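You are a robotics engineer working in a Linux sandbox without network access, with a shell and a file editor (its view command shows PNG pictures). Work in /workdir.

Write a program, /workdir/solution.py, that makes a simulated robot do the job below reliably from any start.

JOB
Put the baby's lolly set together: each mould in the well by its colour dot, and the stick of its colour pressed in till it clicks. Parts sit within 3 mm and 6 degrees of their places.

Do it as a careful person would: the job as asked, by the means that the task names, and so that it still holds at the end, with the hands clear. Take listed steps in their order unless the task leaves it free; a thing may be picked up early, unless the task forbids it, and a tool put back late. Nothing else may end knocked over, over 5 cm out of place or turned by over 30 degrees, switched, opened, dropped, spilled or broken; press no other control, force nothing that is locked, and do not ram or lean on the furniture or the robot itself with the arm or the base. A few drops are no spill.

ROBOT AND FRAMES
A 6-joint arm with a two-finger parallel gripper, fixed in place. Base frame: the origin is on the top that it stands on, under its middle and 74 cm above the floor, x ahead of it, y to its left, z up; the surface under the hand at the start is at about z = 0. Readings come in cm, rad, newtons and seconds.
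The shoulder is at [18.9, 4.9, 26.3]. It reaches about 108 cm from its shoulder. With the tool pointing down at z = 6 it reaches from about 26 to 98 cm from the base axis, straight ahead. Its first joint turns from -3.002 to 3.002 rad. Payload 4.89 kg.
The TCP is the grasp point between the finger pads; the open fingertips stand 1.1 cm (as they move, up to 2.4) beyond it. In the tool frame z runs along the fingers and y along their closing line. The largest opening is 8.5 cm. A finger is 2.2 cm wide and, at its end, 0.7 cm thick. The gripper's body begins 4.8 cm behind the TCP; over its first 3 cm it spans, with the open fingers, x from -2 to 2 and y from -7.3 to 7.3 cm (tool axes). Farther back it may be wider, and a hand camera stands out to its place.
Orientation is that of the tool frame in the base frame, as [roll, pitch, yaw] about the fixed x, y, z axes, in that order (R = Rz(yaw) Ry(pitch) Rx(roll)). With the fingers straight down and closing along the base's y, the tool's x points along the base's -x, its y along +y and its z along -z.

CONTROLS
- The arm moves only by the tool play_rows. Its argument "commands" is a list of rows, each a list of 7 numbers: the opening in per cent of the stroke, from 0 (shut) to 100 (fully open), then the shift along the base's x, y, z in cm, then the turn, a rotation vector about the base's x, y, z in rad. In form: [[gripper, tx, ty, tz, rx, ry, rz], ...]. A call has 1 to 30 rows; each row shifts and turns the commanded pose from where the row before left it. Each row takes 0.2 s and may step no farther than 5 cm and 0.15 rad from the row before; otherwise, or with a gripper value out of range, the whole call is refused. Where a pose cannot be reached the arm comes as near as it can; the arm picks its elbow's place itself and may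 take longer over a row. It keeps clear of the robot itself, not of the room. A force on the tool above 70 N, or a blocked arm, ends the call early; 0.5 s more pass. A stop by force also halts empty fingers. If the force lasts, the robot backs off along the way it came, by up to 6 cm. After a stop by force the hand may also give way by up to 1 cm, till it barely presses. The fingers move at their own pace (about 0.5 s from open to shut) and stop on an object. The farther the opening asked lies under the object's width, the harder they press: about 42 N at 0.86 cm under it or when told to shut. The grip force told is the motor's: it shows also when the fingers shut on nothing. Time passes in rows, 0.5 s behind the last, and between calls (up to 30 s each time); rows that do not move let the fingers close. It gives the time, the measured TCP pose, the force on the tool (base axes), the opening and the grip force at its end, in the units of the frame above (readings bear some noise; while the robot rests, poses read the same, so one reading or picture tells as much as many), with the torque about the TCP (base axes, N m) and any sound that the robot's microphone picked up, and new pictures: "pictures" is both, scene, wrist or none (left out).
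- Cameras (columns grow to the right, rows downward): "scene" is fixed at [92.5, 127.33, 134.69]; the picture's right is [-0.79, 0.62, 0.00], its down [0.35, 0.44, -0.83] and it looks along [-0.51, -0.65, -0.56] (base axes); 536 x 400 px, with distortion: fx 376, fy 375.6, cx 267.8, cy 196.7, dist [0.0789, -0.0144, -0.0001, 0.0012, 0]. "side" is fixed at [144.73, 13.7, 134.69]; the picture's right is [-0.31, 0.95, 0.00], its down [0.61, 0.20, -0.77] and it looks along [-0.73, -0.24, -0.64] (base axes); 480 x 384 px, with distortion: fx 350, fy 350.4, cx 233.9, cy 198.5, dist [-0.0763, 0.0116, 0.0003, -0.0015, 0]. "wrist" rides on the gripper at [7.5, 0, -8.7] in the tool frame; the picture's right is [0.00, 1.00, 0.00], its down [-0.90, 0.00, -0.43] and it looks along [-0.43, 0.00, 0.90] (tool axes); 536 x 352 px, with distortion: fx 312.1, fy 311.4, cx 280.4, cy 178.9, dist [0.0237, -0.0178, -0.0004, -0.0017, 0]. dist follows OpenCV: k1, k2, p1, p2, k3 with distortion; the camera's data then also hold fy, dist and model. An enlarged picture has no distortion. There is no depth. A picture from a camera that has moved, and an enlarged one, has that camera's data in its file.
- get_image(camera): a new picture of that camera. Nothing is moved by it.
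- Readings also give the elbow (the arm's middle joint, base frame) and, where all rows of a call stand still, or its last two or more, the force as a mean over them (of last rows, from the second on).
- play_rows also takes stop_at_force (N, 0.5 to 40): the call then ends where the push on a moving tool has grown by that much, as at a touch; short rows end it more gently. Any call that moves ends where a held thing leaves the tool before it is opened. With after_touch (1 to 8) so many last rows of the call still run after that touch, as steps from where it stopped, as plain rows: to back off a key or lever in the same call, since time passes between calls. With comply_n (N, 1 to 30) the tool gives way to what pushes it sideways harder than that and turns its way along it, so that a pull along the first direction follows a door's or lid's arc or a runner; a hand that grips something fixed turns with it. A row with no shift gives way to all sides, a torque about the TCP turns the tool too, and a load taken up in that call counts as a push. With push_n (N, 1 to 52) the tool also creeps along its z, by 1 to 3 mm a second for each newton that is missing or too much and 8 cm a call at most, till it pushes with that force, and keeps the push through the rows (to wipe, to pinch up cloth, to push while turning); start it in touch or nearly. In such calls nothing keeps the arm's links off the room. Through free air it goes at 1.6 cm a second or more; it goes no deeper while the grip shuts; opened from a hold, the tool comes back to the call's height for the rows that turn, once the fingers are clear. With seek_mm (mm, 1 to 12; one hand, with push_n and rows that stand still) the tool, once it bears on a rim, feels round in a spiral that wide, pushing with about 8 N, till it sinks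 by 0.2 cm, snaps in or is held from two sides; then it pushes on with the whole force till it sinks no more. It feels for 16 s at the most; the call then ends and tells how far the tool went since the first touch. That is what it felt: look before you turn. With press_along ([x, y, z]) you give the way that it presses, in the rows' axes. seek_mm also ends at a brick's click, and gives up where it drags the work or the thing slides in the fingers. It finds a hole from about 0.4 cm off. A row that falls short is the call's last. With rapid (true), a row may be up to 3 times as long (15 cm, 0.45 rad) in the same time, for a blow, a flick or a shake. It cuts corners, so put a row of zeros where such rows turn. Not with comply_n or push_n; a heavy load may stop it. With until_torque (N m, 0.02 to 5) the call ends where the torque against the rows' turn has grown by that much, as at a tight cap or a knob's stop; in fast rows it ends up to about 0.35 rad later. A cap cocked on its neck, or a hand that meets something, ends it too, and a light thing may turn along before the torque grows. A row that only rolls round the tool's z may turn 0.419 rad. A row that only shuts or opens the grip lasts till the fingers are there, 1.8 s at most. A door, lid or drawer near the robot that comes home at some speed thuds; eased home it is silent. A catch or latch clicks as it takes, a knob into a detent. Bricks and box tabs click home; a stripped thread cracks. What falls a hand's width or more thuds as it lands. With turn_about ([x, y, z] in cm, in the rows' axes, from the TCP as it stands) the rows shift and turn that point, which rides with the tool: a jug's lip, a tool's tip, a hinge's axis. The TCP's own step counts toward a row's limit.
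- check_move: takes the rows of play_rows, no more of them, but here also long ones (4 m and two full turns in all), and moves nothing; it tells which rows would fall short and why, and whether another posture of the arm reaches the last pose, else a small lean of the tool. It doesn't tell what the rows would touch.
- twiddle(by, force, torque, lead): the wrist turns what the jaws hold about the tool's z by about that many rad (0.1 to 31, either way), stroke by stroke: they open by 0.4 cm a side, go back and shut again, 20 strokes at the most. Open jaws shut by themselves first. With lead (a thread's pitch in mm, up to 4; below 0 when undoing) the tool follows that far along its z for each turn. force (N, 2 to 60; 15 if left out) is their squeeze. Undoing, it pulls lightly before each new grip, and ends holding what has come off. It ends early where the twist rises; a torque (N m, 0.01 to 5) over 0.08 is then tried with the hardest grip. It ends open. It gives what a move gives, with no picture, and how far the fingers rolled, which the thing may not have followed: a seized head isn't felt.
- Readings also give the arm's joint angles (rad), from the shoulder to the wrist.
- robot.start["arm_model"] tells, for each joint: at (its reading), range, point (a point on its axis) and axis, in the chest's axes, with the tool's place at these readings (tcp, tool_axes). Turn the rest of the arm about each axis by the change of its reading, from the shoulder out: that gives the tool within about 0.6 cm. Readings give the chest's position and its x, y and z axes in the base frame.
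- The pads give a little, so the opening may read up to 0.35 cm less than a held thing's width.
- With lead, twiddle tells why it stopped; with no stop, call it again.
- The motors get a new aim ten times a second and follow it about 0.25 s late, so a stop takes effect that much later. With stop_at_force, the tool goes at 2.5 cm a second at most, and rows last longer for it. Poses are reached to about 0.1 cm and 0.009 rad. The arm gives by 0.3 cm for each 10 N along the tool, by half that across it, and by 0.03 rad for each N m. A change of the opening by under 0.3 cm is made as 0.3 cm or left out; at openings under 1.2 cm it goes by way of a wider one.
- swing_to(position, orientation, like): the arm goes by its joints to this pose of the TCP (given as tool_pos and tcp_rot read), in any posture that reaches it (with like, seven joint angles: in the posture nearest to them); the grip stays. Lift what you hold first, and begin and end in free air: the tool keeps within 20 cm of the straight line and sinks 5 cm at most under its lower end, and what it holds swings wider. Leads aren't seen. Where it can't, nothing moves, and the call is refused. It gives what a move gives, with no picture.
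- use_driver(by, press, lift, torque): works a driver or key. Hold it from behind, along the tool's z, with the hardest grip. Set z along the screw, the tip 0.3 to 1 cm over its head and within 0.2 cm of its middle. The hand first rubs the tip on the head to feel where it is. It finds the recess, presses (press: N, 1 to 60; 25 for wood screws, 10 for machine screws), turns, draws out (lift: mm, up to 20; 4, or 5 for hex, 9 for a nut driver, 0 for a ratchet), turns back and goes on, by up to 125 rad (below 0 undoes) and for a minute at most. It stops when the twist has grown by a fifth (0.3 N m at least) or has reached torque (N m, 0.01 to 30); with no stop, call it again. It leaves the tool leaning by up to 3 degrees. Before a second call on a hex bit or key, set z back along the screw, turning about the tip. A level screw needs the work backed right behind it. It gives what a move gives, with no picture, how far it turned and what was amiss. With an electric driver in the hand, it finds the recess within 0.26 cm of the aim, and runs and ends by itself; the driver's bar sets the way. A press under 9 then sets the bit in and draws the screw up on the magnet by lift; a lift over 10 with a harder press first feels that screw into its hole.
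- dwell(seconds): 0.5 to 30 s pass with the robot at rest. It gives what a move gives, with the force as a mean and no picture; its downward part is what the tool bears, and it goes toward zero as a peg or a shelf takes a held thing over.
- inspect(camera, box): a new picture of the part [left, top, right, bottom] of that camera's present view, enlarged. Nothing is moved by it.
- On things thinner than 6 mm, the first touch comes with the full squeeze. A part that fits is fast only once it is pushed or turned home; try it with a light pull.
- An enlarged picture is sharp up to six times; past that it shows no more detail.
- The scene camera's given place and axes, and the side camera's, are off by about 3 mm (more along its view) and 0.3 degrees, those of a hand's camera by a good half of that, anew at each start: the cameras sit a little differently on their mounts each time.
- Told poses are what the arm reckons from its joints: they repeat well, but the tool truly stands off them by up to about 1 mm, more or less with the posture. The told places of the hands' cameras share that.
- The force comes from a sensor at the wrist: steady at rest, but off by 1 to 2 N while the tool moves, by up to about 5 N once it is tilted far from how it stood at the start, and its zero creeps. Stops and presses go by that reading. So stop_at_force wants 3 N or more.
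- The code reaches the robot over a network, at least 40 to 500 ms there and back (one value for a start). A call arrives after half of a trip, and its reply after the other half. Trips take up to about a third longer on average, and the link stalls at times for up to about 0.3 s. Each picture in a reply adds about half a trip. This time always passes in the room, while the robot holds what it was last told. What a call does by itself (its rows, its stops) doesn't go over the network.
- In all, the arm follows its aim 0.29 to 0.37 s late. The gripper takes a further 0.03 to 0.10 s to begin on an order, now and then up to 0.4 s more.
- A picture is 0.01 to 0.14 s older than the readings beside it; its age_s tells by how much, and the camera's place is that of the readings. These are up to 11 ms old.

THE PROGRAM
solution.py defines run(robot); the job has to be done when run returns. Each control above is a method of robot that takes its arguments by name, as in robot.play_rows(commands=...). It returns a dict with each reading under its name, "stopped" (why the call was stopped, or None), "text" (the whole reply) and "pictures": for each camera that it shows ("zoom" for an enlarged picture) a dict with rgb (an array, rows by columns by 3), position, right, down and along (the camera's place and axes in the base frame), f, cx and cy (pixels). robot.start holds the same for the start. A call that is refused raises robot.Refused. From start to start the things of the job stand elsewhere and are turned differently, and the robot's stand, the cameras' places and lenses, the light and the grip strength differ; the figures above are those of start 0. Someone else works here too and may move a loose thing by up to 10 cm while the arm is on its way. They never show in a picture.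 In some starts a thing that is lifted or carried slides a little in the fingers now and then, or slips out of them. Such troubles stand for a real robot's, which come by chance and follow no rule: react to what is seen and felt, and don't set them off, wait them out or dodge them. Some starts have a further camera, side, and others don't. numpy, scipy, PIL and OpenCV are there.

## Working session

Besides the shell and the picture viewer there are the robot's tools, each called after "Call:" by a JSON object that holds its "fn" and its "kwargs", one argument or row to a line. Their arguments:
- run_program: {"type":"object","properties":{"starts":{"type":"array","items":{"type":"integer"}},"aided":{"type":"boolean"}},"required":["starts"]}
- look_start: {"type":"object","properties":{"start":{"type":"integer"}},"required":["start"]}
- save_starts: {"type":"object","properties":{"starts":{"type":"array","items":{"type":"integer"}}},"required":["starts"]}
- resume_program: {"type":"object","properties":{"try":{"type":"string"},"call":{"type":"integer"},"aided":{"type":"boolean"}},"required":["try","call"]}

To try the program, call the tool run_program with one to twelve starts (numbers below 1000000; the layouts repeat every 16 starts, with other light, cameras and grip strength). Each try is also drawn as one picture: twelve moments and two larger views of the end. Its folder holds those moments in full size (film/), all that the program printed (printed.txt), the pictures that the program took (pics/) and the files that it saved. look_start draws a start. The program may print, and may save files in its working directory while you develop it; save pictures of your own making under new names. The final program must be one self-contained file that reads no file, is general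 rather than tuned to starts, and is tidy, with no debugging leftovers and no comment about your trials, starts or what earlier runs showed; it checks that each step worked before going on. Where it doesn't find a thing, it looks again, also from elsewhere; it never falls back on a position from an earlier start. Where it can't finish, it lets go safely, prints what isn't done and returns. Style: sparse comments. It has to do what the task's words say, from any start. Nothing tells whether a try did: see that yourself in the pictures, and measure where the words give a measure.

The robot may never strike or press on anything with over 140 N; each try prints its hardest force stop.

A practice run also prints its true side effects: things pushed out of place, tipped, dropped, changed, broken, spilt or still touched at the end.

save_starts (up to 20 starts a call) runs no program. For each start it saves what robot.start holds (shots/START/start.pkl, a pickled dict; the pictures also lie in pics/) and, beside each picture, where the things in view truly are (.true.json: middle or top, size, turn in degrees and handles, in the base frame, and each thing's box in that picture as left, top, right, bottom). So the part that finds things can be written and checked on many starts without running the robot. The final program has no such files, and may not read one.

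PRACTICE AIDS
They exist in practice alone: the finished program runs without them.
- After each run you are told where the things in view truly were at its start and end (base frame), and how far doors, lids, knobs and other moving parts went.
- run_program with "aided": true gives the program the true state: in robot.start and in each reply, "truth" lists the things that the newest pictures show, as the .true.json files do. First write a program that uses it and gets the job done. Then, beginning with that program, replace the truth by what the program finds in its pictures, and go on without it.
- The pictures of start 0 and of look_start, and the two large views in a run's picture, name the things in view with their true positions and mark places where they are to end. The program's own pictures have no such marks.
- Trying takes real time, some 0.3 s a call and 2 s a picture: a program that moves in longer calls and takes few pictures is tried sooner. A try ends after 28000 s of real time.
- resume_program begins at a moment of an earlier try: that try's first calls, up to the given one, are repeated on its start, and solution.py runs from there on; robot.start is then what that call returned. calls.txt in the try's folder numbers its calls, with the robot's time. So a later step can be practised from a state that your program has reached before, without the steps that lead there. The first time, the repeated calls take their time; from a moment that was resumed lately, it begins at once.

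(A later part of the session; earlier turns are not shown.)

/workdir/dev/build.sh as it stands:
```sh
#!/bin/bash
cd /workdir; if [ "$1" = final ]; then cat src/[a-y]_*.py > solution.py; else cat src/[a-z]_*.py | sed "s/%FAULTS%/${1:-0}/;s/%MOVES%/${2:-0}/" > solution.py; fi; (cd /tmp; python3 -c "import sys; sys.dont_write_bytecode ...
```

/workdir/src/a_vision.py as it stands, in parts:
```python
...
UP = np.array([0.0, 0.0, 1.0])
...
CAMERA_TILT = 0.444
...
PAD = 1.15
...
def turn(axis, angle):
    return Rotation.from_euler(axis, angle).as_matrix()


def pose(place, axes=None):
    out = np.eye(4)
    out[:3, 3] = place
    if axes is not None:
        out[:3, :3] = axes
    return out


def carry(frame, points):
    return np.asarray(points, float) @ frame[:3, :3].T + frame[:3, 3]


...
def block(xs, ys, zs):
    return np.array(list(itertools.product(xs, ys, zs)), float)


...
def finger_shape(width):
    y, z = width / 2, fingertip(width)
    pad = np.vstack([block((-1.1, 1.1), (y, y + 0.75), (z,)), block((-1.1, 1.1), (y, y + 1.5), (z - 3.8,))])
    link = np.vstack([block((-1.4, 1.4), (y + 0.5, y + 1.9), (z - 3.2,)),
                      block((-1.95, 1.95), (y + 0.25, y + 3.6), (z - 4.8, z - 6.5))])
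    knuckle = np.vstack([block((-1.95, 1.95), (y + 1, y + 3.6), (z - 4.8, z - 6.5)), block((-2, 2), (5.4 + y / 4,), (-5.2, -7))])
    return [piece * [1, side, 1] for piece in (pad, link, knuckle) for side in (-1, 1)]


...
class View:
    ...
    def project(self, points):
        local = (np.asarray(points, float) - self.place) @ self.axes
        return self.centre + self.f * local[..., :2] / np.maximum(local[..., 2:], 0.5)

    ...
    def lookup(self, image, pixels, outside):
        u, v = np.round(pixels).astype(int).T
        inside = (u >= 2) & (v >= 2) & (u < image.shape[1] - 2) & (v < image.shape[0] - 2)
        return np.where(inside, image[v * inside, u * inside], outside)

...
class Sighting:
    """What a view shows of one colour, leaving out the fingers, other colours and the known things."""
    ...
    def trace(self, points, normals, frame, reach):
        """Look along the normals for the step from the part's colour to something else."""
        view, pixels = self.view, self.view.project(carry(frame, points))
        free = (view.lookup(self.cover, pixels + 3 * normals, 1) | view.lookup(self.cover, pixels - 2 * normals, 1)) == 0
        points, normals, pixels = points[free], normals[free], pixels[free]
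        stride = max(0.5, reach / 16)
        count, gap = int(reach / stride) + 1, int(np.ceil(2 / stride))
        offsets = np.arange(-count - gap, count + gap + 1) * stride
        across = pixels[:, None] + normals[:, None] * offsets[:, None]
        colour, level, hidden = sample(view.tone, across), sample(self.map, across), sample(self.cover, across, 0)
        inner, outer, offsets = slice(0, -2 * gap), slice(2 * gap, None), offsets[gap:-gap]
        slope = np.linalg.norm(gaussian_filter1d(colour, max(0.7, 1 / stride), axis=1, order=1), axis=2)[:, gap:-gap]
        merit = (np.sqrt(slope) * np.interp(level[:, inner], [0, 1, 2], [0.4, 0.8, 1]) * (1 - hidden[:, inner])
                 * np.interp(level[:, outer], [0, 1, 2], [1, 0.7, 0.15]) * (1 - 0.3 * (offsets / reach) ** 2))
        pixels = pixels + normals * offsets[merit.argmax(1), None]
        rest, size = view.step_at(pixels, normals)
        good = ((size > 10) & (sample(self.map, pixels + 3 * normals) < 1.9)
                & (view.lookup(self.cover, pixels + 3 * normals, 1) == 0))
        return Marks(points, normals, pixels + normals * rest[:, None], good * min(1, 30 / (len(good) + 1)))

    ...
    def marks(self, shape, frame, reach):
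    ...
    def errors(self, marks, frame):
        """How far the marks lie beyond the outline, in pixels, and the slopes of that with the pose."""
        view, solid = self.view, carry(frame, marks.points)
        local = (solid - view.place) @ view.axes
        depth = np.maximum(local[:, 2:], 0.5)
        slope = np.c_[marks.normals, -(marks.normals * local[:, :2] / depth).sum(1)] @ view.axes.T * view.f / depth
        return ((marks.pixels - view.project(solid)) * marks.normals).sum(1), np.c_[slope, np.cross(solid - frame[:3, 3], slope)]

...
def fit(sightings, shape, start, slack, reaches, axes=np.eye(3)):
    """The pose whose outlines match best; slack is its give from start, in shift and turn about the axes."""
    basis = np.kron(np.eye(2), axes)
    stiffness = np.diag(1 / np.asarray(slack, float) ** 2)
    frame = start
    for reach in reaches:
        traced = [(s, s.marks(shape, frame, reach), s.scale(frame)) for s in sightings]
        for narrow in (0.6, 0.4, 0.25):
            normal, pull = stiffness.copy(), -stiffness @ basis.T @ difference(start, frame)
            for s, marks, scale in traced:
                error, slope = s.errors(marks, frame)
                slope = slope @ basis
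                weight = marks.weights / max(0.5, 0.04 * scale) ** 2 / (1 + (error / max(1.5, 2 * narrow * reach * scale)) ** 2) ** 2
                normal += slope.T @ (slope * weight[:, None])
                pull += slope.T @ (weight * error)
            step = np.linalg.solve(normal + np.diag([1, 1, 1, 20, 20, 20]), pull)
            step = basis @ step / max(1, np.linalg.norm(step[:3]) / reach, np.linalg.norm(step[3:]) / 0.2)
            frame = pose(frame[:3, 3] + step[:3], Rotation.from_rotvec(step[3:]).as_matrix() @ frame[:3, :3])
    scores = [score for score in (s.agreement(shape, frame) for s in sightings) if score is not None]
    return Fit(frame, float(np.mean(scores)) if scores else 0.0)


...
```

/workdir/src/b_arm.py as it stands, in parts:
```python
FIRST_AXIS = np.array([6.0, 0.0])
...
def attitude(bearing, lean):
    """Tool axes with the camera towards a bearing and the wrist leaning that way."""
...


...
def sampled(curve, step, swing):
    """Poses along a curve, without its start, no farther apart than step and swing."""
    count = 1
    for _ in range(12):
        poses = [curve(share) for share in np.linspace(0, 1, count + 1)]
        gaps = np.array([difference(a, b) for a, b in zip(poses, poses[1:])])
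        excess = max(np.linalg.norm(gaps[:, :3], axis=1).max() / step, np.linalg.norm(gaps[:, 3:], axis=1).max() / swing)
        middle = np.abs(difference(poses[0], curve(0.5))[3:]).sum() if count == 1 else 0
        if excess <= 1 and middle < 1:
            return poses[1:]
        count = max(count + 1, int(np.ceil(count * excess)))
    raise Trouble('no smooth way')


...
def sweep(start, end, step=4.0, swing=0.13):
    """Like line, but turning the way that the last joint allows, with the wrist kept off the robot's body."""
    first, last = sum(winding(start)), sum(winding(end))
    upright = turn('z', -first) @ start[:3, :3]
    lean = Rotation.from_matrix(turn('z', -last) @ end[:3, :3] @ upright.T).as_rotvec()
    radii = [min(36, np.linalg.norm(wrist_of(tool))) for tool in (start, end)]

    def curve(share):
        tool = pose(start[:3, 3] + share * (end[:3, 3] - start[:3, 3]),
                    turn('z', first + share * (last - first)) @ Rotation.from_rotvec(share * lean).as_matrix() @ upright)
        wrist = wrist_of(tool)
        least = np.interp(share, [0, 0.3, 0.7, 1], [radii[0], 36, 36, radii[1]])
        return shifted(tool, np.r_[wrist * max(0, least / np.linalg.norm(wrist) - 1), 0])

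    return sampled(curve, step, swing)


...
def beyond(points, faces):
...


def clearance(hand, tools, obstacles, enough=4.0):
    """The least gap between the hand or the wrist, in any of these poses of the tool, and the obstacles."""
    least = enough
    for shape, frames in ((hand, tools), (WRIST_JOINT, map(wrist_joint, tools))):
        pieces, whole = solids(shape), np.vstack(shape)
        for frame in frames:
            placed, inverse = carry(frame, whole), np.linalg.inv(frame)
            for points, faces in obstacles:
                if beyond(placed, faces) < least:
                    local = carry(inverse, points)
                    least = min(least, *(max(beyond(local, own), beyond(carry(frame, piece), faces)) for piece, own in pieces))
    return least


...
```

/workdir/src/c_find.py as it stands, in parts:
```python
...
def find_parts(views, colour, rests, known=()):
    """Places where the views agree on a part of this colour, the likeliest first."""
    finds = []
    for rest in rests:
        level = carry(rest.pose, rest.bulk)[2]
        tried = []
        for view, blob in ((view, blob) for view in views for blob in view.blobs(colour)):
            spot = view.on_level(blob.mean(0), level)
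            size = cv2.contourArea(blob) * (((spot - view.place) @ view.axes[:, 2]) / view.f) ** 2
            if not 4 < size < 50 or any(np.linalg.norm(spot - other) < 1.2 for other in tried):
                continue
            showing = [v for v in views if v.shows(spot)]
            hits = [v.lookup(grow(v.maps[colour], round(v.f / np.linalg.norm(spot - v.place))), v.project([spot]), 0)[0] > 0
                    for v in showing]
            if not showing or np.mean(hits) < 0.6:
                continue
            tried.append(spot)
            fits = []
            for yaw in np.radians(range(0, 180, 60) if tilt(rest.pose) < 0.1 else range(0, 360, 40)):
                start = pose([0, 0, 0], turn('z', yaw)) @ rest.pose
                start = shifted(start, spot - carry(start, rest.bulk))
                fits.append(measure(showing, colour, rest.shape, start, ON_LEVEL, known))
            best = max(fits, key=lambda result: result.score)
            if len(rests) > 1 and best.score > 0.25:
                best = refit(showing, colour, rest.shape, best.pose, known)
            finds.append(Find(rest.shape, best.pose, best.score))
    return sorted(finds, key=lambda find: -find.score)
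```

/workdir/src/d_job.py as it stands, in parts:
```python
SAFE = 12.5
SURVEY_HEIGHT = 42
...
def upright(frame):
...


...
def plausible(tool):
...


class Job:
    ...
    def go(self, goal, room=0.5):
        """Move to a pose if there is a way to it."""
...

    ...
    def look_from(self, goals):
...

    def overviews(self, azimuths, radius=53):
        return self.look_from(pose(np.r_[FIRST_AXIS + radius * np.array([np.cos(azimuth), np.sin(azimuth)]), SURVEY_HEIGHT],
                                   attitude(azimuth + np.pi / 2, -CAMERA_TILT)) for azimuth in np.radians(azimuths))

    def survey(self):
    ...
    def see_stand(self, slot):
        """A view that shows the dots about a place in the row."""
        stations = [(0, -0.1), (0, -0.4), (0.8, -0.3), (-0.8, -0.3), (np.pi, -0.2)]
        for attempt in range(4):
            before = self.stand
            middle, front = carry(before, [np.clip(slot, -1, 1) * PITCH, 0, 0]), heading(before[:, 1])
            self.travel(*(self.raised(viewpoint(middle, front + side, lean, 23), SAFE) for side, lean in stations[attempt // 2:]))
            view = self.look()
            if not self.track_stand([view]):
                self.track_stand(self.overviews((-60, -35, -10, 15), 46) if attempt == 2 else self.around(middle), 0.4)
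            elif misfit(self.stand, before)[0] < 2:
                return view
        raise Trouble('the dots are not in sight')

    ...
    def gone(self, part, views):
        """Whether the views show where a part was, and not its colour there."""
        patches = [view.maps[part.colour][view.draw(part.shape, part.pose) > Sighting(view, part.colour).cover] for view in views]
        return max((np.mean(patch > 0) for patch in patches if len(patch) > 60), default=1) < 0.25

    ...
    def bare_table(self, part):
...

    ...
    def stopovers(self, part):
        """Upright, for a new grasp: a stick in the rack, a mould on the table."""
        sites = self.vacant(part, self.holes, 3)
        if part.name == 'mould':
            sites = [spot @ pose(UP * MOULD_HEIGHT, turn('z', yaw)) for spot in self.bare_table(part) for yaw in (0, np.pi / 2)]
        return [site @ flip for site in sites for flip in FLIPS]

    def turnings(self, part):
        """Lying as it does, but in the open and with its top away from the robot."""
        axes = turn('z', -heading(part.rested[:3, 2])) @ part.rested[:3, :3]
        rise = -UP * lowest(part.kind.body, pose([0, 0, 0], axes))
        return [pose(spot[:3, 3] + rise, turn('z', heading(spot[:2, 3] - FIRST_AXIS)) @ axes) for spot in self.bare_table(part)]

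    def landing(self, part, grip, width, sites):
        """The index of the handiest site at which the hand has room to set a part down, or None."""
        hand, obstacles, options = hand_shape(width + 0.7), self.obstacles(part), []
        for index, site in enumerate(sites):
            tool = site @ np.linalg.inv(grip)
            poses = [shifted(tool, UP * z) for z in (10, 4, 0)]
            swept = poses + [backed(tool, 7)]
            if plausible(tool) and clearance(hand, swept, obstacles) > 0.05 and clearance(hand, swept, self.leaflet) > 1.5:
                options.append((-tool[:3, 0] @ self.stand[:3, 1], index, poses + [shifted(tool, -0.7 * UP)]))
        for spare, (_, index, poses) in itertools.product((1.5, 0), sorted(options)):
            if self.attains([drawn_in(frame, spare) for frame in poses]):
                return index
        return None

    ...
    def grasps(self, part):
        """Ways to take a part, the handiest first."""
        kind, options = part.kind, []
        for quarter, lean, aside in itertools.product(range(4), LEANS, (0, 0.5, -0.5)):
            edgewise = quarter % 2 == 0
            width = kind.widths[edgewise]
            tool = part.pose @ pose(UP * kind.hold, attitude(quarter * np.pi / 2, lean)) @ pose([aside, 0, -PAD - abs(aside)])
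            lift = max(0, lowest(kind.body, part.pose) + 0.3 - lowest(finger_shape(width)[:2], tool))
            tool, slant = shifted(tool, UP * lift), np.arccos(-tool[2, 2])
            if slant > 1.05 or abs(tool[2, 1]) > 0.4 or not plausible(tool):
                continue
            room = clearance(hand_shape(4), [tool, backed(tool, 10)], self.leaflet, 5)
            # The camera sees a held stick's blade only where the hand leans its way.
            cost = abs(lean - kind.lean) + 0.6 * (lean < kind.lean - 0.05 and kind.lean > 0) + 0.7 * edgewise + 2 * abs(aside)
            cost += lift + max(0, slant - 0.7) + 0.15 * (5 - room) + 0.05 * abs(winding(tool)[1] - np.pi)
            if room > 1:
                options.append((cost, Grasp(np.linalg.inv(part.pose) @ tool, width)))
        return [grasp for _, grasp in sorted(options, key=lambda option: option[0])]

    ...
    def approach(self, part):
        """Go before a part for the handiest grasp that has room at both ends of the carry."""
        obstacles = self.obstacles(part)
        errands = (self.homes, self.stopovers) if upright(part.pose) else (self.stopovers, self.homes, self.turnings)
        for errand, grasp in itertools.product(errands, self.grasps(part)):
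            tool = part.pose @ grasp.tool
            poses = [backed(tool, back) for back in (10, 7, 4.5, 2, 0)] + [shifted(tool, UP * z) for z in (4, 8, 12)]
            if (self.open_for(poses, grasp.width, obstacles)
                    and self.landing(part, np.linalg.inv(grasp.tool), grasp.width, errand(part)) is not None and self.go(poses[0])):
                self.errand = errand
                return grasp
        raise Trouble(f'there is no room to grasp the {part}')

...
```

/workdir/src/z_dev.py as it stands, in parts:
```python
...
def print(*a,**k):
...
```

```bash
cd /workdir; cp solution.py old/before_wrap.py
python3 - <<'EOF'
def rep(path, pairs):
    s=open(path).read()
    for a,b in pairs:
        assert s.count(a)==1,(path,a,s.count(a))
        s=s.replace(a,b)
    open(path,'w').write(s)
rep('src/a_vision.py',[
("(z - 4.8, z - 6.5)), block((-2, 2), (5.4 + y / 4,), (-5.2, -7))])","(z - 4.8, z - 6.5)),\n                         block((-2, 2), (5.4 + y / 4,), (-5.2, -7))])"),
("pixels + 3 * normals, 1) | view.lookup(self.cover, pixels - 2 * normals, 1)) == 0","pixels + 3 * normals, 1)\n                | view.lookup(self.cover, pixels - 2 * normals, 1)) == 0"),
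("        return ((marks.pixels - view.project(solid)) * marks.normals).sum(1), np.c_[slope, np.cross(solid - frame[:3, 3], slope)]",
 "        return (((marks.pixels - view.project(solid)) * marks.normals).sum(1),\n                np.c_[slope, np.cross(solid - frame[:3, 3], slope)])"),
("weight = marks.weights / max(0.5, 0.04 * scale) ** 2 / (1 + (error / max(1.5, 2 * narrow * reach * scale)) ** 2) ** 2",
 "weight = (marks.weights / max(0.5, 0.04 * scale) ** 2\n                          / (1 + (error / max(1.5, 2 * narrow * reach * scale)) ** 2) ** 2)"),
])
rep('src/b_arm.py',[
("axis=1).max() / step, np.linalg.norm(gaps[:, 3:], axis=1).max() / swing)","axis=1).max() / step,\n                     np.linalg.norm(gaps[:, 3:], axis=1).max() / swing)"),
("    upright = turn('z', -first)","    base = turn('z', -first)"),
("end[:3, :3] @ upright.T)","end[:3, :3] @ base.T)"),
(".as_matrix() @ upright)",".as_matrix() @ base)"),
("least = min(least, *(max(beyond(local, own), beyond(carry(frame, piece), faces)) for piece, own in pieces))",
 "least = min(least, *(max(beyond(local, own), beyond(carry(frame, piece), faces))\n                                         for piece, own in pieces))"),
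])
rep('src/c_find.py',[
("round(v.f / np.linalg.norm(spot - v.place))), v.project([spot]), 0)[0] > 0\n                    for v in showing]",
 "round(v.f / np.linalg.norm(spot - v.place))),\n                             v.project([spot]), 0)[0] > 0 for v in showing]"),
])
rep('src/d_job.py',[
("""        return self.look_from(pose(np.r_[FIRST_AXIS + radius * np.array([np.cos(azimuth), np.sin(azimuth)]), SURVEY_HEIGHT],
                                   attitude(azimuth + np.pi / 2, -CAMERA_TILT)) for azimuth in np.radians(azimuths))""",
"""        return self.look_from(
            pose(np.r_[FIRST_AXIS + radius * np.array([np.cos(azimuth), np.sin(azimuth)]), SURVEY_HEIGHT],
                 attitude(azimuth + np.pi / 2, -CAMERA_TILT)) for azimuth in np.radians(azimuths))"""),
("lean, 23), SAFE) for side, lean in stations[attempt // 2:]))","lean, 23), SAFE)\n                          for side, lean in stations[attempt // 2:]))"),
("Sighting(view, part.colour).cover] for view in views]","Sighting(view, part.colour).cover]\n                   for view in views]"),
("turn('z', yaw)) for spot in self.bare_table(part) for yaw in (0, np.pi / 2)]","turn('z', yaw))\n                     for spot in self.bare_table(part) for yaw in (0, np.pi / 2)]"),
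("FIRST_AXIS)) @ axes) for spot in self.bare_table(part)]","FIRST_AXIS)) @ axes)\n                for spot in self.bare_table(part)]"),
("if plausible(tool) and clearance(hand, swept, obstacles) > 0.05 and clearance(hand, swept, self.leaflet) > 1.5:",
 "if (plausible(tool) and clearance(hand, swept, obstacles) > 0.05\n                    and clearance(hand, swept, self.leaflet) > 1.5):"),
("tool = part.pose @ pose(UP * kind.hold, attitude(quarter * np.pi / 2, lean)) @ pose([aside, 0, -PAD - abs(aside)])",
 "tool = (part.pose @ pose(UP * kind.hold, attitude(quarter * np.pi / 2, lean))\n                    @ pose([aside, 0, -PAD - abs(aside)]))"),
("cost = abs(lean - kind.lean) + 0.6 * (lean < kind.lean - 0.05 and kind.lean > 0) + 0.7 * edgewise + 2 * abs(aside)",
 "cost = (abs(lean - kind.lean) + 0.6 * (lean < kind.lean - 0.05 and kind.lean > 0)\n                    + 0.7 * edgewise + 2 * abs(aside))"),
("errand(part)) is not None and self.go(poses[0])):","errand(part)) is not None\n                    and self.go(poses[0])):"),
])
EOF
dev/build.sh final; awk 'length>120 {print FILENAME": "FNR": "length}' solution.py
python3 - <<'EOF'
import ast,re
a=open('/workdir/old/before_wrap.py').read(); b=open('/workdir/solution.py').read()
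a=a.replace("    upright = turn('z', -first)","    base = turn('z', -first)").replace("@ upright.T","@ base.T").replace("@ upright)","@ base)")
print('same tree', ast.dump(ast.parse(a))==ast.dump(ast.parse(b)))
t=ast.parse(b)
names=[]
for n in ast.walk(t):
    if isinstance(n,(ast.FunctionDef,ast.ClassDef)): names.append(n.name)
for n in t.body:
    if isinstance(n,ast.Assign):
        for x in ast.walk(n.targets[0]):
            if isinstance(x,ast.Name): names.append(x.id)
for n in set(names):
    if len(re.findall(r'\b'+n+r'\b',b))<2: print('unused',n)
EOF
python3 -m pyflakes solution.py 2>&1 | head; grep -n "truth\|open(\|pickle\|imwrite" solution.py; ls runs | tail -3
```

```text
1316 solution.py
same tree True
unused __str__
python3.13: No module named pyflakes
022_start4005
022_start4009
022_start4012
```

Call:
{"fn": "run_program", "kwargs": {
  "starts": [5008,5009,5010,5011,5012,5013,5014,5015,5016,5017,5018,5019],
  "aided": false
}}

```text
start 5008: the program ran to its end; ended at 533 s after 360 calls; force stops 0; side effects: none; picture: runs/023_start5008/film.png
truly, at the start (base frame, cm): lolly stand middle [46.7, -23.5, 1.8], turned 180.0 degrees; red lolly mould middle [83.2, -29.0, 3.5], turned -170.0 degrees; yellow lolly mould middle [70.8, -22.1, 3.5], turned -170.0 degrees; green lolly mould middle [81.6, -20.1, 3.5], turned -170.0 degrees; blue lolly mould middle [72.4, -30.9, 3.5], turned -170.0 degrees; purple lolly mould middle [77.0, -25.5, 3.5], turned -170.0 degrees; red lolly stick middle [15.8, -37.7, 5.1], turned -96.0 degrees; yellow lolly stick middle [17.6, -21.6, 5.1], turned -96.0 degrees; green lolly stick middle [16.4, -32.3, 5.1], turned -96.0 degrees; blue lolly stick middle [18.2, -16.2, 5.1], turned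 -96.0 degrees; purple lolly stick middle [17.0, -27.0, 5.1], turned -96.0 degrees; cream mould tray middle [77.0, -25.5, 0.7], turned -170.0 degrees; leaflet middle [46.9, -50.1, 13.3], turned 179.0 degrees
truly, at the end (base frame, cm): lolly stand middle [46.7, -23.5, 1.8], turned -180.0 degrees; red lolly mould middle [58.3, -24.3, 3.9], turned -180.0 degrees; yellow lolly mould middle [52.4, -24.3, 3.9], turned -179.0 degrees; green lolly mould middle [46.6, -24.3, 3.9], turned -179.0 degrees; blue lolly mould middle [40.9, -24.3, 3.9], turned -180.0 degrees; purple lolly mould middle [35.1, -24.3, 3.9], turned -180.0 degrees; red lolly stick middle [58.3, -24.3, 6.6], turned 0.0 degrees; yellow lolly stick middle [52.4, -24.2, 6.5], turned 0.0 degrees; green lolly stick middle [46.6, -24.3, 6.5], turned 0.0 degrees; blue lolly stick middle [40.9, -24.3, 6.5], turned 0.0 degrees; purple lolly stick middle [35.1, -24.2, 6.6], turned 0.0 degrees; leaflet middle [46.9, -50.1, 13.3], turned 179.0 degrees; cream stick tray middle [17.0, -27.0, 2.8], turned 174.0 degrees; cream mould tray middle [77.0, -25.5, 0.7], turned -170.0 degrees
The lolly set is put together.

start 5009: the program ran to its end; ended at 512 s after 425 calls; force stops 0; side effects: none; picture: runs/023_start5009/film.png
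truly, at the start (base frame, cm): lolly stand middle [41.8, 9.1, 1.8], turned -130.0 degrees; red lolly mould middle [75.8, 26.1, 3.5], turned -143.0 degrees; yellow lolly mould middle [61.6, 26.6, 3.5], turned -143.0 degrees; green lolly mould middle [70.3, 33.3, 3.5], turned -143.0 degrees; blue lolly mould middle [67.0, 19.5, 3.5], turned -143.0 degrees; purple lolly mould middle [68.7, 26.4, 3.5], turned -143.0 degrees; red lolly stick middle [34.0, -25.5, 5.1], turned -42.0 degrees; yellow lolly stick middle [22.0, -14.6, 5.1], turned -42.0 degrees; green lolly stick middle [30.0, -21.9, 5.1], turned -42.0 degrees; blue lolly stick middle [18.0, -11.0, 5.1], turned -42.0 degrees; purple lolly stick middle [26.0, -18.3, 5.1], turned -42.0 degrees; leaflet middle [63.3, -12.3, 13.3], turned -135.0 degrees; cream stick tray middle [26.0, -18.3, 2.8], turned -132.0 degrees
truly, at the end (base frame, cm): lolly stand middle [41.8, 9.2, 1.8], turned -130.0 degrees; red lolly mould middle [49.9, 17.6, 3.9], turned -129.0 degrees; yellow lolly mould middle [46.1, 13.2, 3.9], turned -128.0 degrees; green lolly mould middle [42.5, 8.7, 3.9], turned -129.0 degrees; blue lolly mould middle [38.8, 4.2, 3.9], turned -130.0 degrees; purple lolly mould middle [35.1, -0.3, 3.9], turned -130.0 degrees; red lolly stick middle [49.9, 17.7, 6.5], turned -129.0 degrees; yellow lolly stick middle [46.1, 13.2, 6.6], turned -130.0 degrees; green lolly stick middle [42.5, 8.7, 6.5], turned 50.0 degrees; blue lolly stick middle [38.8, 4.2, 6.6], turned 51.0 degrees; purple lolly stick middle [35.1, -0.4, 6.6], turned -130.0 degrees; leaflet middle [63.3, -12.3, 13.3], turned -135.0 degrees; cream stick tray middle [26.0, -18.3, 2.8], turned -132.0 degrees; cream mould tray middle [68.7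, 26.4, 0.7], turned -143.0 degrees
blue stick: the arm was stopped
The lolly set is put together.

start 5010: the program ran to its end; ended at 547 s after 371 calls; force stops 0; side effects: none; picture: runs/023_start5010/film.png
truly, at the start (base frame, cm): lolly stand middle [50.3, -26.2, 1.8], turned 176.0 degrees; red lolly mould middle [87.3, -34.7, 3.5], turned -172.0 degrees; yellow lolly mould middle [75.1, -27.4, 3.5], turned -172.0 degrees; green lolly mould middle [86.0, -25.8, 3.5], turned -172.0 degrees; blue lolly mould middle [76.4, -36.3, 3.5], turned -172.0 degrees; purple lolly mould middle [81.2, -31.0, 3.5], turned -172.0 degrees; red lolly stick middle [22.1, -41.3, 5.1], turned -92.0 degrees; yellow lolly stick middle [22.6, -25.1, 5.1], turned -92.0 degrees; green lolly stick middle [22.2, -35.9, 5.1], turned -92.0 degrees; blue lolly stick middle [22.7, -19.7, 5.1], turned -92.0 degrees; purple lolly stick middle [22.4, -30.5, 5.1], turned -92.0 degrees
truly, at the end (base frame, cm): lolly stand middle [50.3, -26.2, 1.8], turned 176.0 degrees; red lolly mould middle [61.8, -27.8, 3.9], turned 176.0 degrees; yellow lolly mould middle [56.0, -27.4, 3.9], turned 176.0 degrees; green lolly mould middle [50.2, -27.0, 3.9], turned 176.0 degrees; blue lolly mould middle [44.4, -26.6, 3.9], turned 176.0 degrees; purple lolly mould middle [38.7, -26.2, 3.9], turned 176.0 degrees; red lolly stick middle [61.8, -27.7, 6.6], turned -4.0 degrees; yellow lolly stick middle [56.0, -27.3, 6.5], turned -4.0 degrees; green lolly stick middle [50.2, -27.0, 6.5], turned -4.0 degrees; blue lolly stick middle [44.4, -26.5, 6.5], turned -4.0 degrees; purple lolly stick middle [38.7, -26.2, 6.5], turned -4.0 degrees; leaflet middle [50.2, -53.5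, 13.3], turned 180.0 degrees; cream stick tray middle [22.4, -30.5, 2.8], turned 178.0 degrees; cream mould tray middle [81.2, -31.0, 0.7], turned -172.0 degrees
The lolly set is put together.

start 5011: the program ran to its end; ended at 993 s after 708 calls; force stops 0; side effects: none; picture: runs/023_start5011/film.png
truly, at the start (base frame, cm): lolly stand middle [49.3, -19.2, 1.8], turned -161.0 degrees; red lolly mould middle [84.9, -21.5, 3.5], turned -168.0 degrees; yellow lolly mould middle [72.3, -15.0, 3.5], turned -168.0 degrees; green lolly mould middle [83.0, -12.7, 3.5], turned -168.0 degrees; blue lolly mould middle [74.2, -23.8, 3.5], turned -168.0 degrees; purple lolly mould middle [78.6, -18.2, 3.5], turned -168.0 degrees; red lolly stick middle [18.5, -34.4, 5.1], turned -102.0 degrees; yellow lolly stick middle [21.8, -18.5, 5.1], turned -102.0 degrees; green lolly stick middle [19.6, -29.1, 5.1], turned -102.0 degrees; blue lolly stick middle [22.9, -13.2, 5.1], turned -102.0 degrees; purple lolly stick middle [20.7, -23.8, 5.1], turned -102.0 degrees; leaflet middle [50.2, -46.4, 13.3], turned 180.0 degrees; cream stick tray middle [20.7, -23.8, 2.8], turned 168.0 degrees
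truly, at the end (base frame, cm): lolly stand middle [49.3, -19.2, 1.8], turned -161.0 degrees; red lolly mould middle [60.5, -16.0, 3.9], turned -159.0 degrees; yellow lolly mould middle [44.5, -5.8, 3.1], turned -160.0 degrees; green lolly mould middle [49.6, -19.8, 3.9], turned -160.0 degrees; blue lolly mould middle [44.1, -21.9, 3.9], turned -161.0 degrees; purple lolly mould middle [38.7, -23.7, 3.9], turned -160.0 degrees; red lolly stick middle [60.5, -16.0, 6.6], turned 19.0 degrees; yellow lolly stick middle [21.8, -18.5, 5.1], turned -102.0 degrees; green lolly stick middle [49.6, -19.8, 6.6], turned 19.0 degrees; blue lolly stick middle [44.1, -21.8, 6.5], turned 19.0 degrees; purple lolly stick middle [38.6, -23.7, 6.5], turned 20.0 degrees; leaflet middle [50.2, -46.4, 13.3], turned 180.0 degrees; cream stick tray middle [20.7, -23.8, 2.8], turned 168.0 degrees; cream mould tray middle [78.6, -18.2, 0.7], turned -168.0 degrees
yellow mould: the mould did not go into its well
yellow mould: the mould did not go into its well
yellow mould: the mould did not go into its well
yellow mould: the mould did not go into its well
yellow mould: the mould did not go into its well
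yellow mould: the mould did not go into its well
yellow mould: the mould did not go into its well
yellow mould: the mould did not go into its well
yellow mould: the mould did not go into its well
yellow mould: the mould did not go into its well
yellow mould: there is no room to set the yellow mould down
yellow mould: there is no room to set the yellow mould down
yellow mould: the mould did not go into its well
yellow mould: the mould did not go into its well
yellow mould: there is no room to set the yellow mould down
yellow mould: the mould did not go into its well
yellow mould: the mould did not go into its well
yellow mould: the mould did not go into its well
Not done: yellow mould, yellow stick

start 5012: the program ran to its end; ended at 519 s after 368 calls; force stops 0; side effects: none; picture: runs/023_start5012/film.png
truly, at the start (base frame, cm): lolly stand middle [47.5, -20.7, 1.8], turned 159.0 degrees; red lolly mould middle [82.0, -31.4, 3.5], turned 180.0 degrees; yellow lolly mould middle [71.0, -22.3, 3.5], turned 180.0 degrees; green lolly mould middle [82.0, -22.4, 3.5], turned 180.0 degrees; blue lolly mould middle [71.0, -31.3, 3.5], turned 180.0 degrees; purple lolly mould middle [76.5, -26.9, 3.5], turned 180.0 degrees; red lolly stick middle [18.1, -38.7, 5.1], turned -91.0 degrees; yellow lolly stick middle [18.5, -22.5, 5.1], turned -91.0 degrees; green lolly stick middle [18.3, -33.3, 5.1], turned -91.0 degrees; blue lolly stick middle [18.6, -17.1, 5.1], turned -91.0 degrees; purple lolly stick middle [18.4, -27.9, 5.1], turned -91.0 degrees; leaflet middle [46.7, -50.0, 13.3], turned 180.0 degrees; cream stick tray middle [18.4, -27.9, 2.8], turned 179.0 degrees
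truly, at the end (base frame, cm): lolly stand middle [47.5, -20.7, 1.8], turned 159.0 degrees; red lolly mould middle [58.1, -25.5, 3.9], turned 159.0 degrees; yellow lolly mould middle [52.6, -23.5, 3.9], turned 160.0 degrees; green lolly mould middle [47.2, -21.4, 3.9], turned 159.0 degrees; blue lolly mould middle [41.8, -19.3, 3.9], turned 160.0 degrees; purple lolly mould middle [36.3, -17.3, 3.9], turned 159.0 degrees; red lolly stick middle [58.1, -25.5, 6.5], turned -21.0 degrees; yellow lolly stick middle [52.6, -23.4, 6.5], turned -21.0 degrees; green lolly stick middle [47.2, -21.4, 6.5], turned -21.0 degrees; blue lolly stick middle [41.8, -19.3, 6.5], turned -21.0 degrees; purple lolly stick middle [36.3, -17.3, 6.5], turned -21.0 degrees; leaflet middle [46.7, -50.0, 13.3], turned 180.0 degrees; cream stick tray middle [18.4, -27.9, 2.8], turned 179.0 degrees; cream mould tray middle [76.5, -26.9, 0.7], turned 180.0 degrees
The lolly set is put together.

start 5013: the program ran to its end; ended at 479 s after 372 calls; force stops 0; side effects: none; picture: runs/023_start5013/film.png
truly, at the start (base frame, cm): lolly stand middle [46.1, -22.0, 1.8], turned 178.0 degrees; red lolly mould middle [83.8, -31.7, 3.5], turned 170.0 degrees; yellow lolly mould middle [74.4, -21.0, 3.5], turned 170.0 degrees; green lolly mould middle [85.3, -22.8, 3.5], turned 170.0 degrees; blue lolly mould middle [72.9, -29.8, 3.5], turned 170.0 degrees; purple lolly mould middle [79.1, -26.3, 3.5], turned 170.0 degrees; red lolly stick middle [16.7, -38.2, 5.1], turned -98.0 degrees; yellow lolly stick middle [19.0, -22.2, 5.1], turned -98.0 degrees; green lolly stick middle [17.5, -32.9, 5.1], turned -98.0 degrees; blue lolly stick middle [19.8, -16.8,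 5.1], turned -98.0 degrees; purple lolly stick middle [18.3, -27.5, 5.1], turned -98.0 degrees; leaflet middle [46.7, -50.0, 13.3], turned 180.0 degrees; cream mould tray middle [79.1, -26.3, 0.7], turned 170.0 degrees
truly, at the end (base frame, cm): lolly stand middle [46.1, -22.0, 1.8], turned 178.0 degrees; red lolly mould middle [57.8, -23.2, 3.9], turned 179.0 degrees; yellow lolly mould middle [51.9, -22.9, 3.9], turned 178.0 degrees; green lolly mould middle [46.1, -22.8, 3.9], turned 178.0 degrees; blue lolly mould middle [40.3, -22.6, 3.9], turned 178.0 degrees; purple lolly mould middle [34.5, -22.3, 3.9], turned 178.0 degrees; red lolly stick middle [57.8, -23.2, 6.5], turned -2.0 degrees; yellow lolly stick middle [51.9, -22.9, 6.5], turned -2.0 degrees; green lolly stick middle [46.1, -22.7, 6.5], turned -2.0 degrees; blue lolly stick middle [40.3, -22.5, 6.6], turned -2.0 degrees; purple lolly stick middle [34.5, -22.3, 6.5], turned -2.0 degrees; leaflet middle [46.7, -50.0, 13.3], turned 180.0 degrees; cream stick tray middle [18.2, -27.5, 2.8], turned 172.0 degrees
truly, parts that move: yellow gift box front wall turns from 90 (shut) to 0 (open) degrees: 0 at the start, 0 to 0 on the way, 0 at the end
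The lolly set is put together.

start 5014: the program ran to its end; ended at 441 s after 364 calls; force stops 0; side effects: none; picture: runs/023_start5014/film.png
truly, at the start (base frame, cm): lolly stand middle [46.7, -23.5, 1.8], turned 180.0 degrees; red lolly mould middle [82.8, -30.5, 3.5], turned -176.0 degrees; yellow lolly mould middle [71.2, -22.4, 3.5], turned -176.0 degrees; green lolly mould middle [82.1, -21.5, 3.5], turned -176.0 degrees; blue lolly mould middle [71.9, -31.3, 3.5], turned -176.0 degrees; purple lolly mould middle [77.0, -26.4, 3.5], turned -176.0 degrees; red lolly stick middle [17.8, -37.9, 5.1], turned -90.0 degrees; yellow lolly stick middle [17.8, -21.7, 5.1], turned -90.0 degrees; green lolly stick middle [17.8, -32.5, 5.1], turned -90.0 degrees; blue lolly stick middle [17.8, -16.3, 5.1], turned -90.0 degrees; purple lolly stick middle [17.8, -27.1, 5.1], turned -90.0 degrees; leaflet middle [46.7, -50.0, 13.3], turned 180.0 degrees; cream stick tray middle [17.8, -27.1, 2.8], turned -180.0 degrees
truly, at the end (base frame, cm): lolly stand middle [46.7, -23.5, 1.8], turned -180.0 degrees; red lolly mould middle [58.3, -24.3, 3.9], turned 180.0 degrees; yellow lolly mould middle [52.5, -24.2, 3.9], turned -180.0 degrees; green lolly mould middle [46.7, -24.2, 3.9], turned -180.0 degrees; blue lolly mould middle [40.8, -24.3, 3.9], turned -180.0 degrees; purple lolly mould middle [35.0, -24.2, 3.9], turned 180.0 degrees; red lolly stick middle [58.3, -24.2, 6.5], turned 0.0 degrees; yellow lolly stick middle [52.5, -24.2, 6.5], turned 0.0 degrees; green lolly stick middle [46.7, -24.2, 6.5], turned 0.0 degrees; blue lolly stick middle [40.8, -24.2, 6.5], turned 0.0 degrees; purple lolly stick middle [35.0, -24.2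, 6.5], turned 0.0 degrees; leaflet middle [46.7, -50.0, 13.3], turned 180.0 degrees; cream stick tray middle [17.8, -27.2, 2.8], turned -180.0 degrees; cream mould tray middle [77.0, -26.4, 0.7], turned -176.0 degrees
The lolly set is put together.

start 5015: the program ran to its end; ended at 523 s after 367 calls; force stops 0; side effects: none; picture: runs/023_start5015/film.png
truly, at the start (base frame, cm): lolly stand middle [46.5, -22.7, 1.8], turned -179.0 degrees; red lolly mould middle [83.1, -31.4, 3.5], turned -176.0 degrees; yellow lolly mould middle [71.4, -23.2, 3.5], turned -176.0 degrees; green lolly mould middle [82.4, -22.4, 3.5], turned -176.0 degrees; blue lolly mould middle [72.1, -32.2, 3.5], turned -176.0 degrees; purple lolly mould middle [77.2, -27.3, 3.5], turned -176.0 degrees; red lolly stick middle [19.7, -38.8, 5.1], turned -90.0 degrees; yellow lolly stick middle [19.7, -22.6, 5.1], turned -90.0 degrees; green lolly stick middle [19.7, -33.4, 5.1], turned -90.0 degrees; blue lolly stick middle [19.7, -17.2, 5.1], turned -90.0 degrees; purple lolly stick middle [19.7, -28.0, 5.1], turned -90.0 degrees; leaflet middle [46.7, -50.0, 13.3], turned 180.0 degrees; cream stick tray middle [19.7, -28.0, 2.8], turned 180.0 degrees
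truly, at the end (base frame, cm): lolly stand middle [46.5, -22.7, 1.8], turned -179.0 degrees; red lolly mould middle [58.1, -23.3, 3.9], turned -178.0 degrees; yellow lolly mould middle [52.4, -23.3, 3.9], turned -178.0 degrees; green lolly mould middle [46.6, -23.5, 3.9], turned -178.0 degrees; blue lolly mould middle [40.8, -23.7, 3.9], turned -178.0 degrees; purple lolly mould middle [34.9, -23.8, 3.9], turned -178.0 degrees; red lolly stick middle [58.1, -23.2, 6.5], turned 2.0 degrees; yellow lolly stick middle [52.4, -23.2, 6.5], turned 1.0 degrees; green lolly stick middle [46.6, -23.5, 6.5], turned 1.0 degrees; blue lolly stick middle [40.8, -23.6, 6.6], turned 1.0 degrees; purple lolly stick middle [34.9, -23.7, 6.5], turned 1.0 degrees; leaflet middle [46.7, -50.0, 13.3], turned 180.0 degrees; cream stick tray middle [19.7, -28.0, 2.8], turned -180.0 degrees; cream mould tray middle [77.2, -27.3, 0.7], turned -176.0 degrees
The lolly set is put together.

start 5016: the program ran to its end; ended at 456 s after 367 calls; force stops 0; side effects: none; picture: runs/023_start5016/film.png
truly, at the start (base frame, cm): lolly stand middle [45.9, -22.9, 1.8], turned -165.0 degrees; red lolly mould middle [81.4, -28.0, 3.5], turned -180.0 degrees; yellow lolly mould middle [70.3, -19.1, 3.5], turned -180.0 degrees; green lolly mould middle [81.3, -19.0, 3.5], turned -180.0 degrees; blue lolly mould middle [70.4, -28.1, 3.5], turned -180.0 degrees; purple lolly mould middle [75.8, -23.5, 3.5], turned -180.0 degrees; red lolly stick middle [19.7, -38.8, 5.1], turned -90.0 degrees; yellow lolly stick middle [19.7, -22.6, 5.1], turned -90.0 degrees; green lolly stick middle [19.7, -33.4, 5.1], turned -90.0 degrees; blue lolly stick middle [19.7, -17.2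, 5.1], turned -90.0 degrees; purple lolly stick middle [19.7, -28.0, 5.1], turned -90.0 degrees; cream mould tray middle [75.8, -23.5, 0.7], turned -180.0 degrees; leaflet middle [46.7, -50.0, 13.3], turned 180.0 degrees
truly, at the end (base frame, cm): lolly stand middle [45.9, -22.9, 1.8], turned -165.0 degrees; red lolly mould middle [57.3, -20.8, 3.9], turned -165.0 degrees; yellow lolly mould middle [51.7, -22.1, 3.9], turned -164.0 degrees; green lolly mould middle [46.1, -23.6, 3.9], turned -165.0 degrees; blue lolly mould middle [40.5, -25.2, 3.9], turned -165.0 degrees; purple lolly mould middle [34.9, -26.6, 3.9], turned -165.0 degrees; red lolly stick middle [57.3, -20.8, 6.5], turned 15.0 degrees; yellow lolly stick middle [51.7, -22.1, 6.5], turned 15.0 degrees; green lolly stick middle [46.1, -23.6, 6.5], turned 15.0 degrees; blue lolly stick middle [40.4, -25.1, 6.6], turned 15.0 degrees; purple lolly stick middle [34.8, -26.6, 6.5], turned 15.0 degrees; leaflet middle [46.7, -50.0, 13.3], turned 180.0 degrees; cream stick tray middle [19.7, -28.0, 2.8], turned 180.0 degrees; cream mould tray middle [75.8, -23.5, 0.7], turned -180.0 degrees
The lolly set is put together.

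start 5017: the program ran to its end; ended at 484 s after 362 calls; force stops 0; side effects: none; picture: runs/023_start5017/film.png
truly, at the start (base frame, cm): lolly stand middle [44.6, 6.4, 1.8], turned -135.0 degrees; red lolly mould middle [73.6, 26.2, 3.5], turned -135.0 degrees; yellow lolly mould middle [59.4, 24.8, 3.5], turned -135.0 degrees; green lolly mould middle [67.2, 32.6, 3.5], turned -135.0 degrees; blue lolly mould middle [65.8, 18.4, 3.5], turned -135.0 degrees; purple lolly mould middle [66.5, 25.5, 3.5], turned -135.0 degrees; red lolly stick middle [34.4, -25.0, 5.1], turned -52.0 degrees; yellow lolly stick middle [24.3, -12.3, 5.1], turned -52.0 degrees; green lolly stick middle [31.0, -20.8, 5.1], turned -52.0 degrees; blue lolly stick middle [20.9, -8.1, 5.1], turned -52.0 degrees; purple lolly stick middle [27.7, -16.6, 5.1], turned -52.0 degrees; cream mould tray middle [66.5, 25.5, 0.7], turned -135.0 degrees; leaflet middle [63.7, -12.2, 13.3], turned -135.0 degrees
truly, at the end (base frame, cm): lolly stand middle [44.6, 6.4, 1.8], turned -135.0 degrees; red lolly mould middle [53.3, 14.0, 3.9], turned -135.0 degrees; yellow lolly mould middle [49.2, 9.9, 3.9], turned -134.0 degrees; green lolly mould middle [45.1, 5.7, 3.9], turned -135.0 degrees; blue lolly mould middle [41.2, 1.7, 3.9], turned -135.0 degrees; purple lolly mould middle [36.9, -2.4, 3.9], turned -135.0 degrees; red lolly stick middle [53.3, 14.0, 6.6], turned -135.0 degrees; yellow lolly stick middle [49.2, 9.9, 6.5], turned 45.0 degrees; green lolly stick middle [45.1, 5.8, 6.6], turned -135.0 degrees; blue lolly stick middle [41.2, 1.7, 6.5], turned 46.0 degrees; purple lolly stick middle [37.0, -2.4, 6.6], turned -135.0 degrees; leaflet middle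 [63.7, -12.2, 13.3], turned -135.0 degrees; cream stick tray middle [27.7, -16.6, 2.8], turned -141.0 degrees; cream mould tray middle [66.5, 25.5, 0.7], turned -135.0 degrees
The lolly set is put together.

start 5018: the program ran to its end; ended at 500 s after 364 calls; force stops 0; side effects: none; picture: runs/023_start5018/film.png
truly, at the start (base frame, cm): lolly stand middle [49.8, -25.3, 1.8], turned -169.0 degrees; red lolly mould middle [86.1, -33.1, 3.5], turned -174.0 degrees; yellow lolly mould middle [74.3, -25.2, 3.5], turned -174.0 degrees; green lolly mould middle [85.2, -24.2, 3.5], turned -174.0 degrees; blue lolly mould middle [75.2, -34.2, 3.5], turned -174.0 degrees; purple lolly mould middle [80.2, -29.2, 3.5], turned -174.0 degrees; red lolly stick middle [21.9, -42.4, 5.1], turned -96.0 degrees; yellow lolly stick middle [23.5, -26.3, 5.1], turned -96.0 degrees; green lolly stick middle [22.4, -37.0, 5.1], turned -96.0 degrees; blue lolly stick middle [24.0, -20.9, 5.1], turned -96.0 degrees; purple lolly stick middle [22.9, -31.6, 5.1], turned -96.0 degrees; cream stick tray middle [22.9, -31.6, 2.8], turned 174.0 degrees; leaflet middle [50.2, -53.5, 13.3], turned 180.0 degrees
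truly, at the end (base frame, cm): lolly stand middle [49.8, -25.3, 1.8], turned -169.0 degrees; red lolly mould middle [61.4, -23.9, 3.9], turned -169.0 degrees; yellow lolly mould middle [55.7, -25.0, 3.9], turned -169.0 degrees; green lolly mould middle [49.9, -26.0, 3.9], turned -169.0 degrees; blue lolly mould middle [44.3, -27.1, 3.9], turned -169.0 degrees; purple lolly mould middle [38.5, -28.2, 3.9], turned -169.0 degrees; red lolly stick middle [61.3, -23.9, 6.5], turned -169.0 degrees; yellow lolly stick middle [55.7, -24.9, 6.5], turned 11.0 degrees; green lolly stick middle [49.9, -25.9, 6.5], turned 11.0 degrees; blue lolly stick middle [44.3, -27.0, 6.6], turned 11.0 degrees; purple lolly stick middle [38.5, -28.2, 6.5], turned 11.0 degrees; leaflet middle [50.2, -53.5, 13.3], turned 180.0 degrees; cream stick tray middle [22.9, -31.6, 2.8], turned 174.0 degrees; cream mould tray middle [80.2, -29.2, 0.7], turned -174.0 degrees
The lolly set is put together.

start 5019: the program ran to its end; ended at 545 s after 375 calls; force stops 0; side effects: none; picture: runs/023_start5019/film.png
truly, at the start (base frame, cm): lolly stand middle [49.8, -19.6, 1.8], turned -179.0 degrees; red lolly mould middle [88.7, -24.5, 3.5], turned -171.0 degrees; yellow lolly mould middle [76.4, -17.4, 3.5], turned -171.0 degrees; green lolly mould middle [87.2, -15.6, 3.5], turned -171.0 degrees; blue lolly mould middle [77.8, -26.3, 3.5], turned -171.0 degrees; purple lolly mould middle [82.5, -20.9, 3.5], turned -171.0 degrees; red lolly stick middle [23.2, -35.3, 5.1], turned -90.0 degrees; yellow lolly stick middle [23.2, -19.1, 5.1], turned -90.0 degrees; green lolly stick middle [23.2, -29.9, 5.1], turned -90.0 degrees; blue lolly stick middle [23.2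, -13.7, 5.1], turned -90.0 degrees; purple lolly stick middle [23.2, -24.5, 5.1], turned -90.0 degrees; cream mould tray middle [82.5, -20.9, 0.7], turned -171.0 degrees
truly, at the end (base frame, cm): lolly stand middle [49.8, -19.6, 1.8], turned -179.0 degrees; red lolly mould middle [61.4, -20.2, 3.9], turned -179.0 degrees; yellow lolly mould middle [55.5, -20.3, 3.9], turned -179.0 degrees; green lolly mould middle [49.7, -20.3, 3.9], turned -178.0 degrees; blue lolly mould middle [43.9, -20.5, 3.9], turned -178.0 degrees; purple lolly mould middle [38.1, -20.5, 3.9], turned -179.0 degrees; red lolly stick middle [61.4, -20.1, 6.5], turned 1.0 degrees; yellow lolly stick middle [55.5, -20.3, 6.6], turned 1.0 degrees; green lolly stick middle [49.7, -20.3, 6.5], turned 1.0 degrees; blue lolly stick middle [43.9, -20.4, 6.5], turned 1.0 degrees; purple lolly stick middle [38.1, -20.5, 6.5], turned 1.0 degrees; leaflet middle [50.2, -46.4, 13.3], turned 180.0 degrees; cream stick tray middle [23.2, -24.5, 2.8], turned 180.0 degrees
The lolly set is put together.
```

```bash
cd /workdir/runs/023_start5011; ls; ls pics | head -100 | tr '\n' ' '; echo; sed -n 85,175p calls.txt | cut -c1-220
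```

```text
calls.txt
film
film.png
pics
printed.txt
solution.py
000_scene.json 000_scene.png 000_side.json 000_side.png 000_wrist.json 000_wrist.png 005_wrist.json 005_wrist.png 008_wrist.json 008_wrist.png 012_wrist.json 012_wrist.png 015_wrist.json 015_wrist.png 019_wrist.json 019_wrist.png 022_wrist.json 022_wrist.png 026_wrist.json 026_wrist.png 030_wrist.json 030_wrist.png 033_wrist.json 033_wrist.png 037_wrist.json 037_wrist.png 040_wrist.json 040_wrist.png 047_wrist.json 047_wrist.png 050_wrist.json 050_wrist.png 052_wrist.json 052_wrist.png 061_wrist.json 061_wrist.png 065_wrist.json 065_wrist.png 068_wrist.json 068_wrist.png 074_wrist.json 074_wrist.png 095_wrist.json 095_wrist.png 098_wrist.json 098_wrist.png 100_wrist.json 100_wrist.png 107_wrist.json 107_wrist.png 112_wrist.json 112_wrist.png 127_wrist.json 127_wrist.png 134_wrist.json 134_wrist.png 136_wrist.json 136_wrist.png 139_wrist.json 139_wrist.png 147_wrist.json 147_wrist.png 151_wrist.json 151_wrist.png 154_wrist.json 154_wrist.png 161_wrist.json 161_wrist.png 166_wrist.json 166_wrist.png 168_wrist.json 168_wrist.png 176_wrist.json 176_wrist.png 180_wrist.json 180_wrist.png 182_wrist.json 182_wrist.png 190_wrist.json 190_wrist.png 194_wrist.json 194_wrist.png 203_wrist.json 203_wrist.png 207_wrist.json 207_wrist.png 210_wrist.json 210_wrist.png 213_wrist.json 213_wrist.png 220_wrist.json 220_wrist.png 222_wrist.json 222_wrist.png 224_wrist.json 224_wrist.png 232_wrist.json 232_wrist.png 236_wrist.json 236_wrist.png 
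85 114.9 s play_rows
86 116.5 s play_rows
87 118.9 s play_rows
88 119.1 s check_move
89 123.7 s play_rows
90 123.8 s get_image
91 124.1 s check_move
92 124.3 s check_move
93 126.5 s play_rows
94 126.7 s get_image
95 129.4 s play_rows
96 131.8 s play_rows
97 133.4 s play_rows
98 135.0 s play_rows
99 136.6 s play_rows
100 138.2 s play_rows
101 139.8 s play_rows
102 141.0 s play_rows
103 142.2 s play_rows
104 143.2 s play_rows
105 144.8 s play_rows
106 146.6 s play_rows
107 146.8 s get_image
108 148.7 s play_rows
109 148.9 s check_move
110 149.0 s check_move
111 149.2 s check_move
112 151.2 s play_rows
113 151.4 s get_image
114 154.7 s play_rows
115 154.9 s get_image
116 157.8 s play_rows
117 158.0 s get_image
118 159.1 s play_rows
119 165.3 s play_rows
120 166.7 s play_rows
121 169.3 s play_rows
122 169.5 s check_move
123 171.7 s play_rows
124 171.8 s get_image
125 172.1 s check_move
126 172.3 s check_move
127 173.7 s play_rows
128 173.9 s get_image
129 177.9 s play_rows
130 178.1 s get_image
131 179.2 s play_rows
132 181.9 s play_rows
133 184.1 s play_rows
134 185.1 s play_rows
135 185.3 s check_move
136 186.7 s play_rows
137 186.8 s get_image
138 187.1 s check_move
139 187.3 s check_move
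140 188.7 s play_rows
141 188.8 s get_image
142 193.1 s play_rows
143 193.3 s get_image
144 194.6 s play_rows
145 197.3 s play_rows
146 199.5 s play_rows
147 200.5 s play_rows
148 200.7 s check_move
149 202.1 s play_rows
150 202.3 s get_image
151 202.6 s check_move
152 202.7 s check_move
153 204.1 s play_rows
154 204.3 s get_image
155 208.3 s play_rows
156 208.5 s get_image
157 209.8 s play_rows
158 212.5 s play_rows
159 214.7 s play_rows
160 215.0 s check_move
161 215.1 s check_move
162 217.1 s play_rows
163 217.3 s get_image
164 217.7 s check_move
165 217.8 s check_move
166 219.2 s play_rows
167 219.4 s get_image
168 220.6 s play_rows
169 227.3 s play_rows
170 229.0 s play_rows
171 230.6 s play_rows
172 232.4 s play_rows
173 232.6 s check_move
174 236.2 s play_rows
175 236.4 s get_image
```

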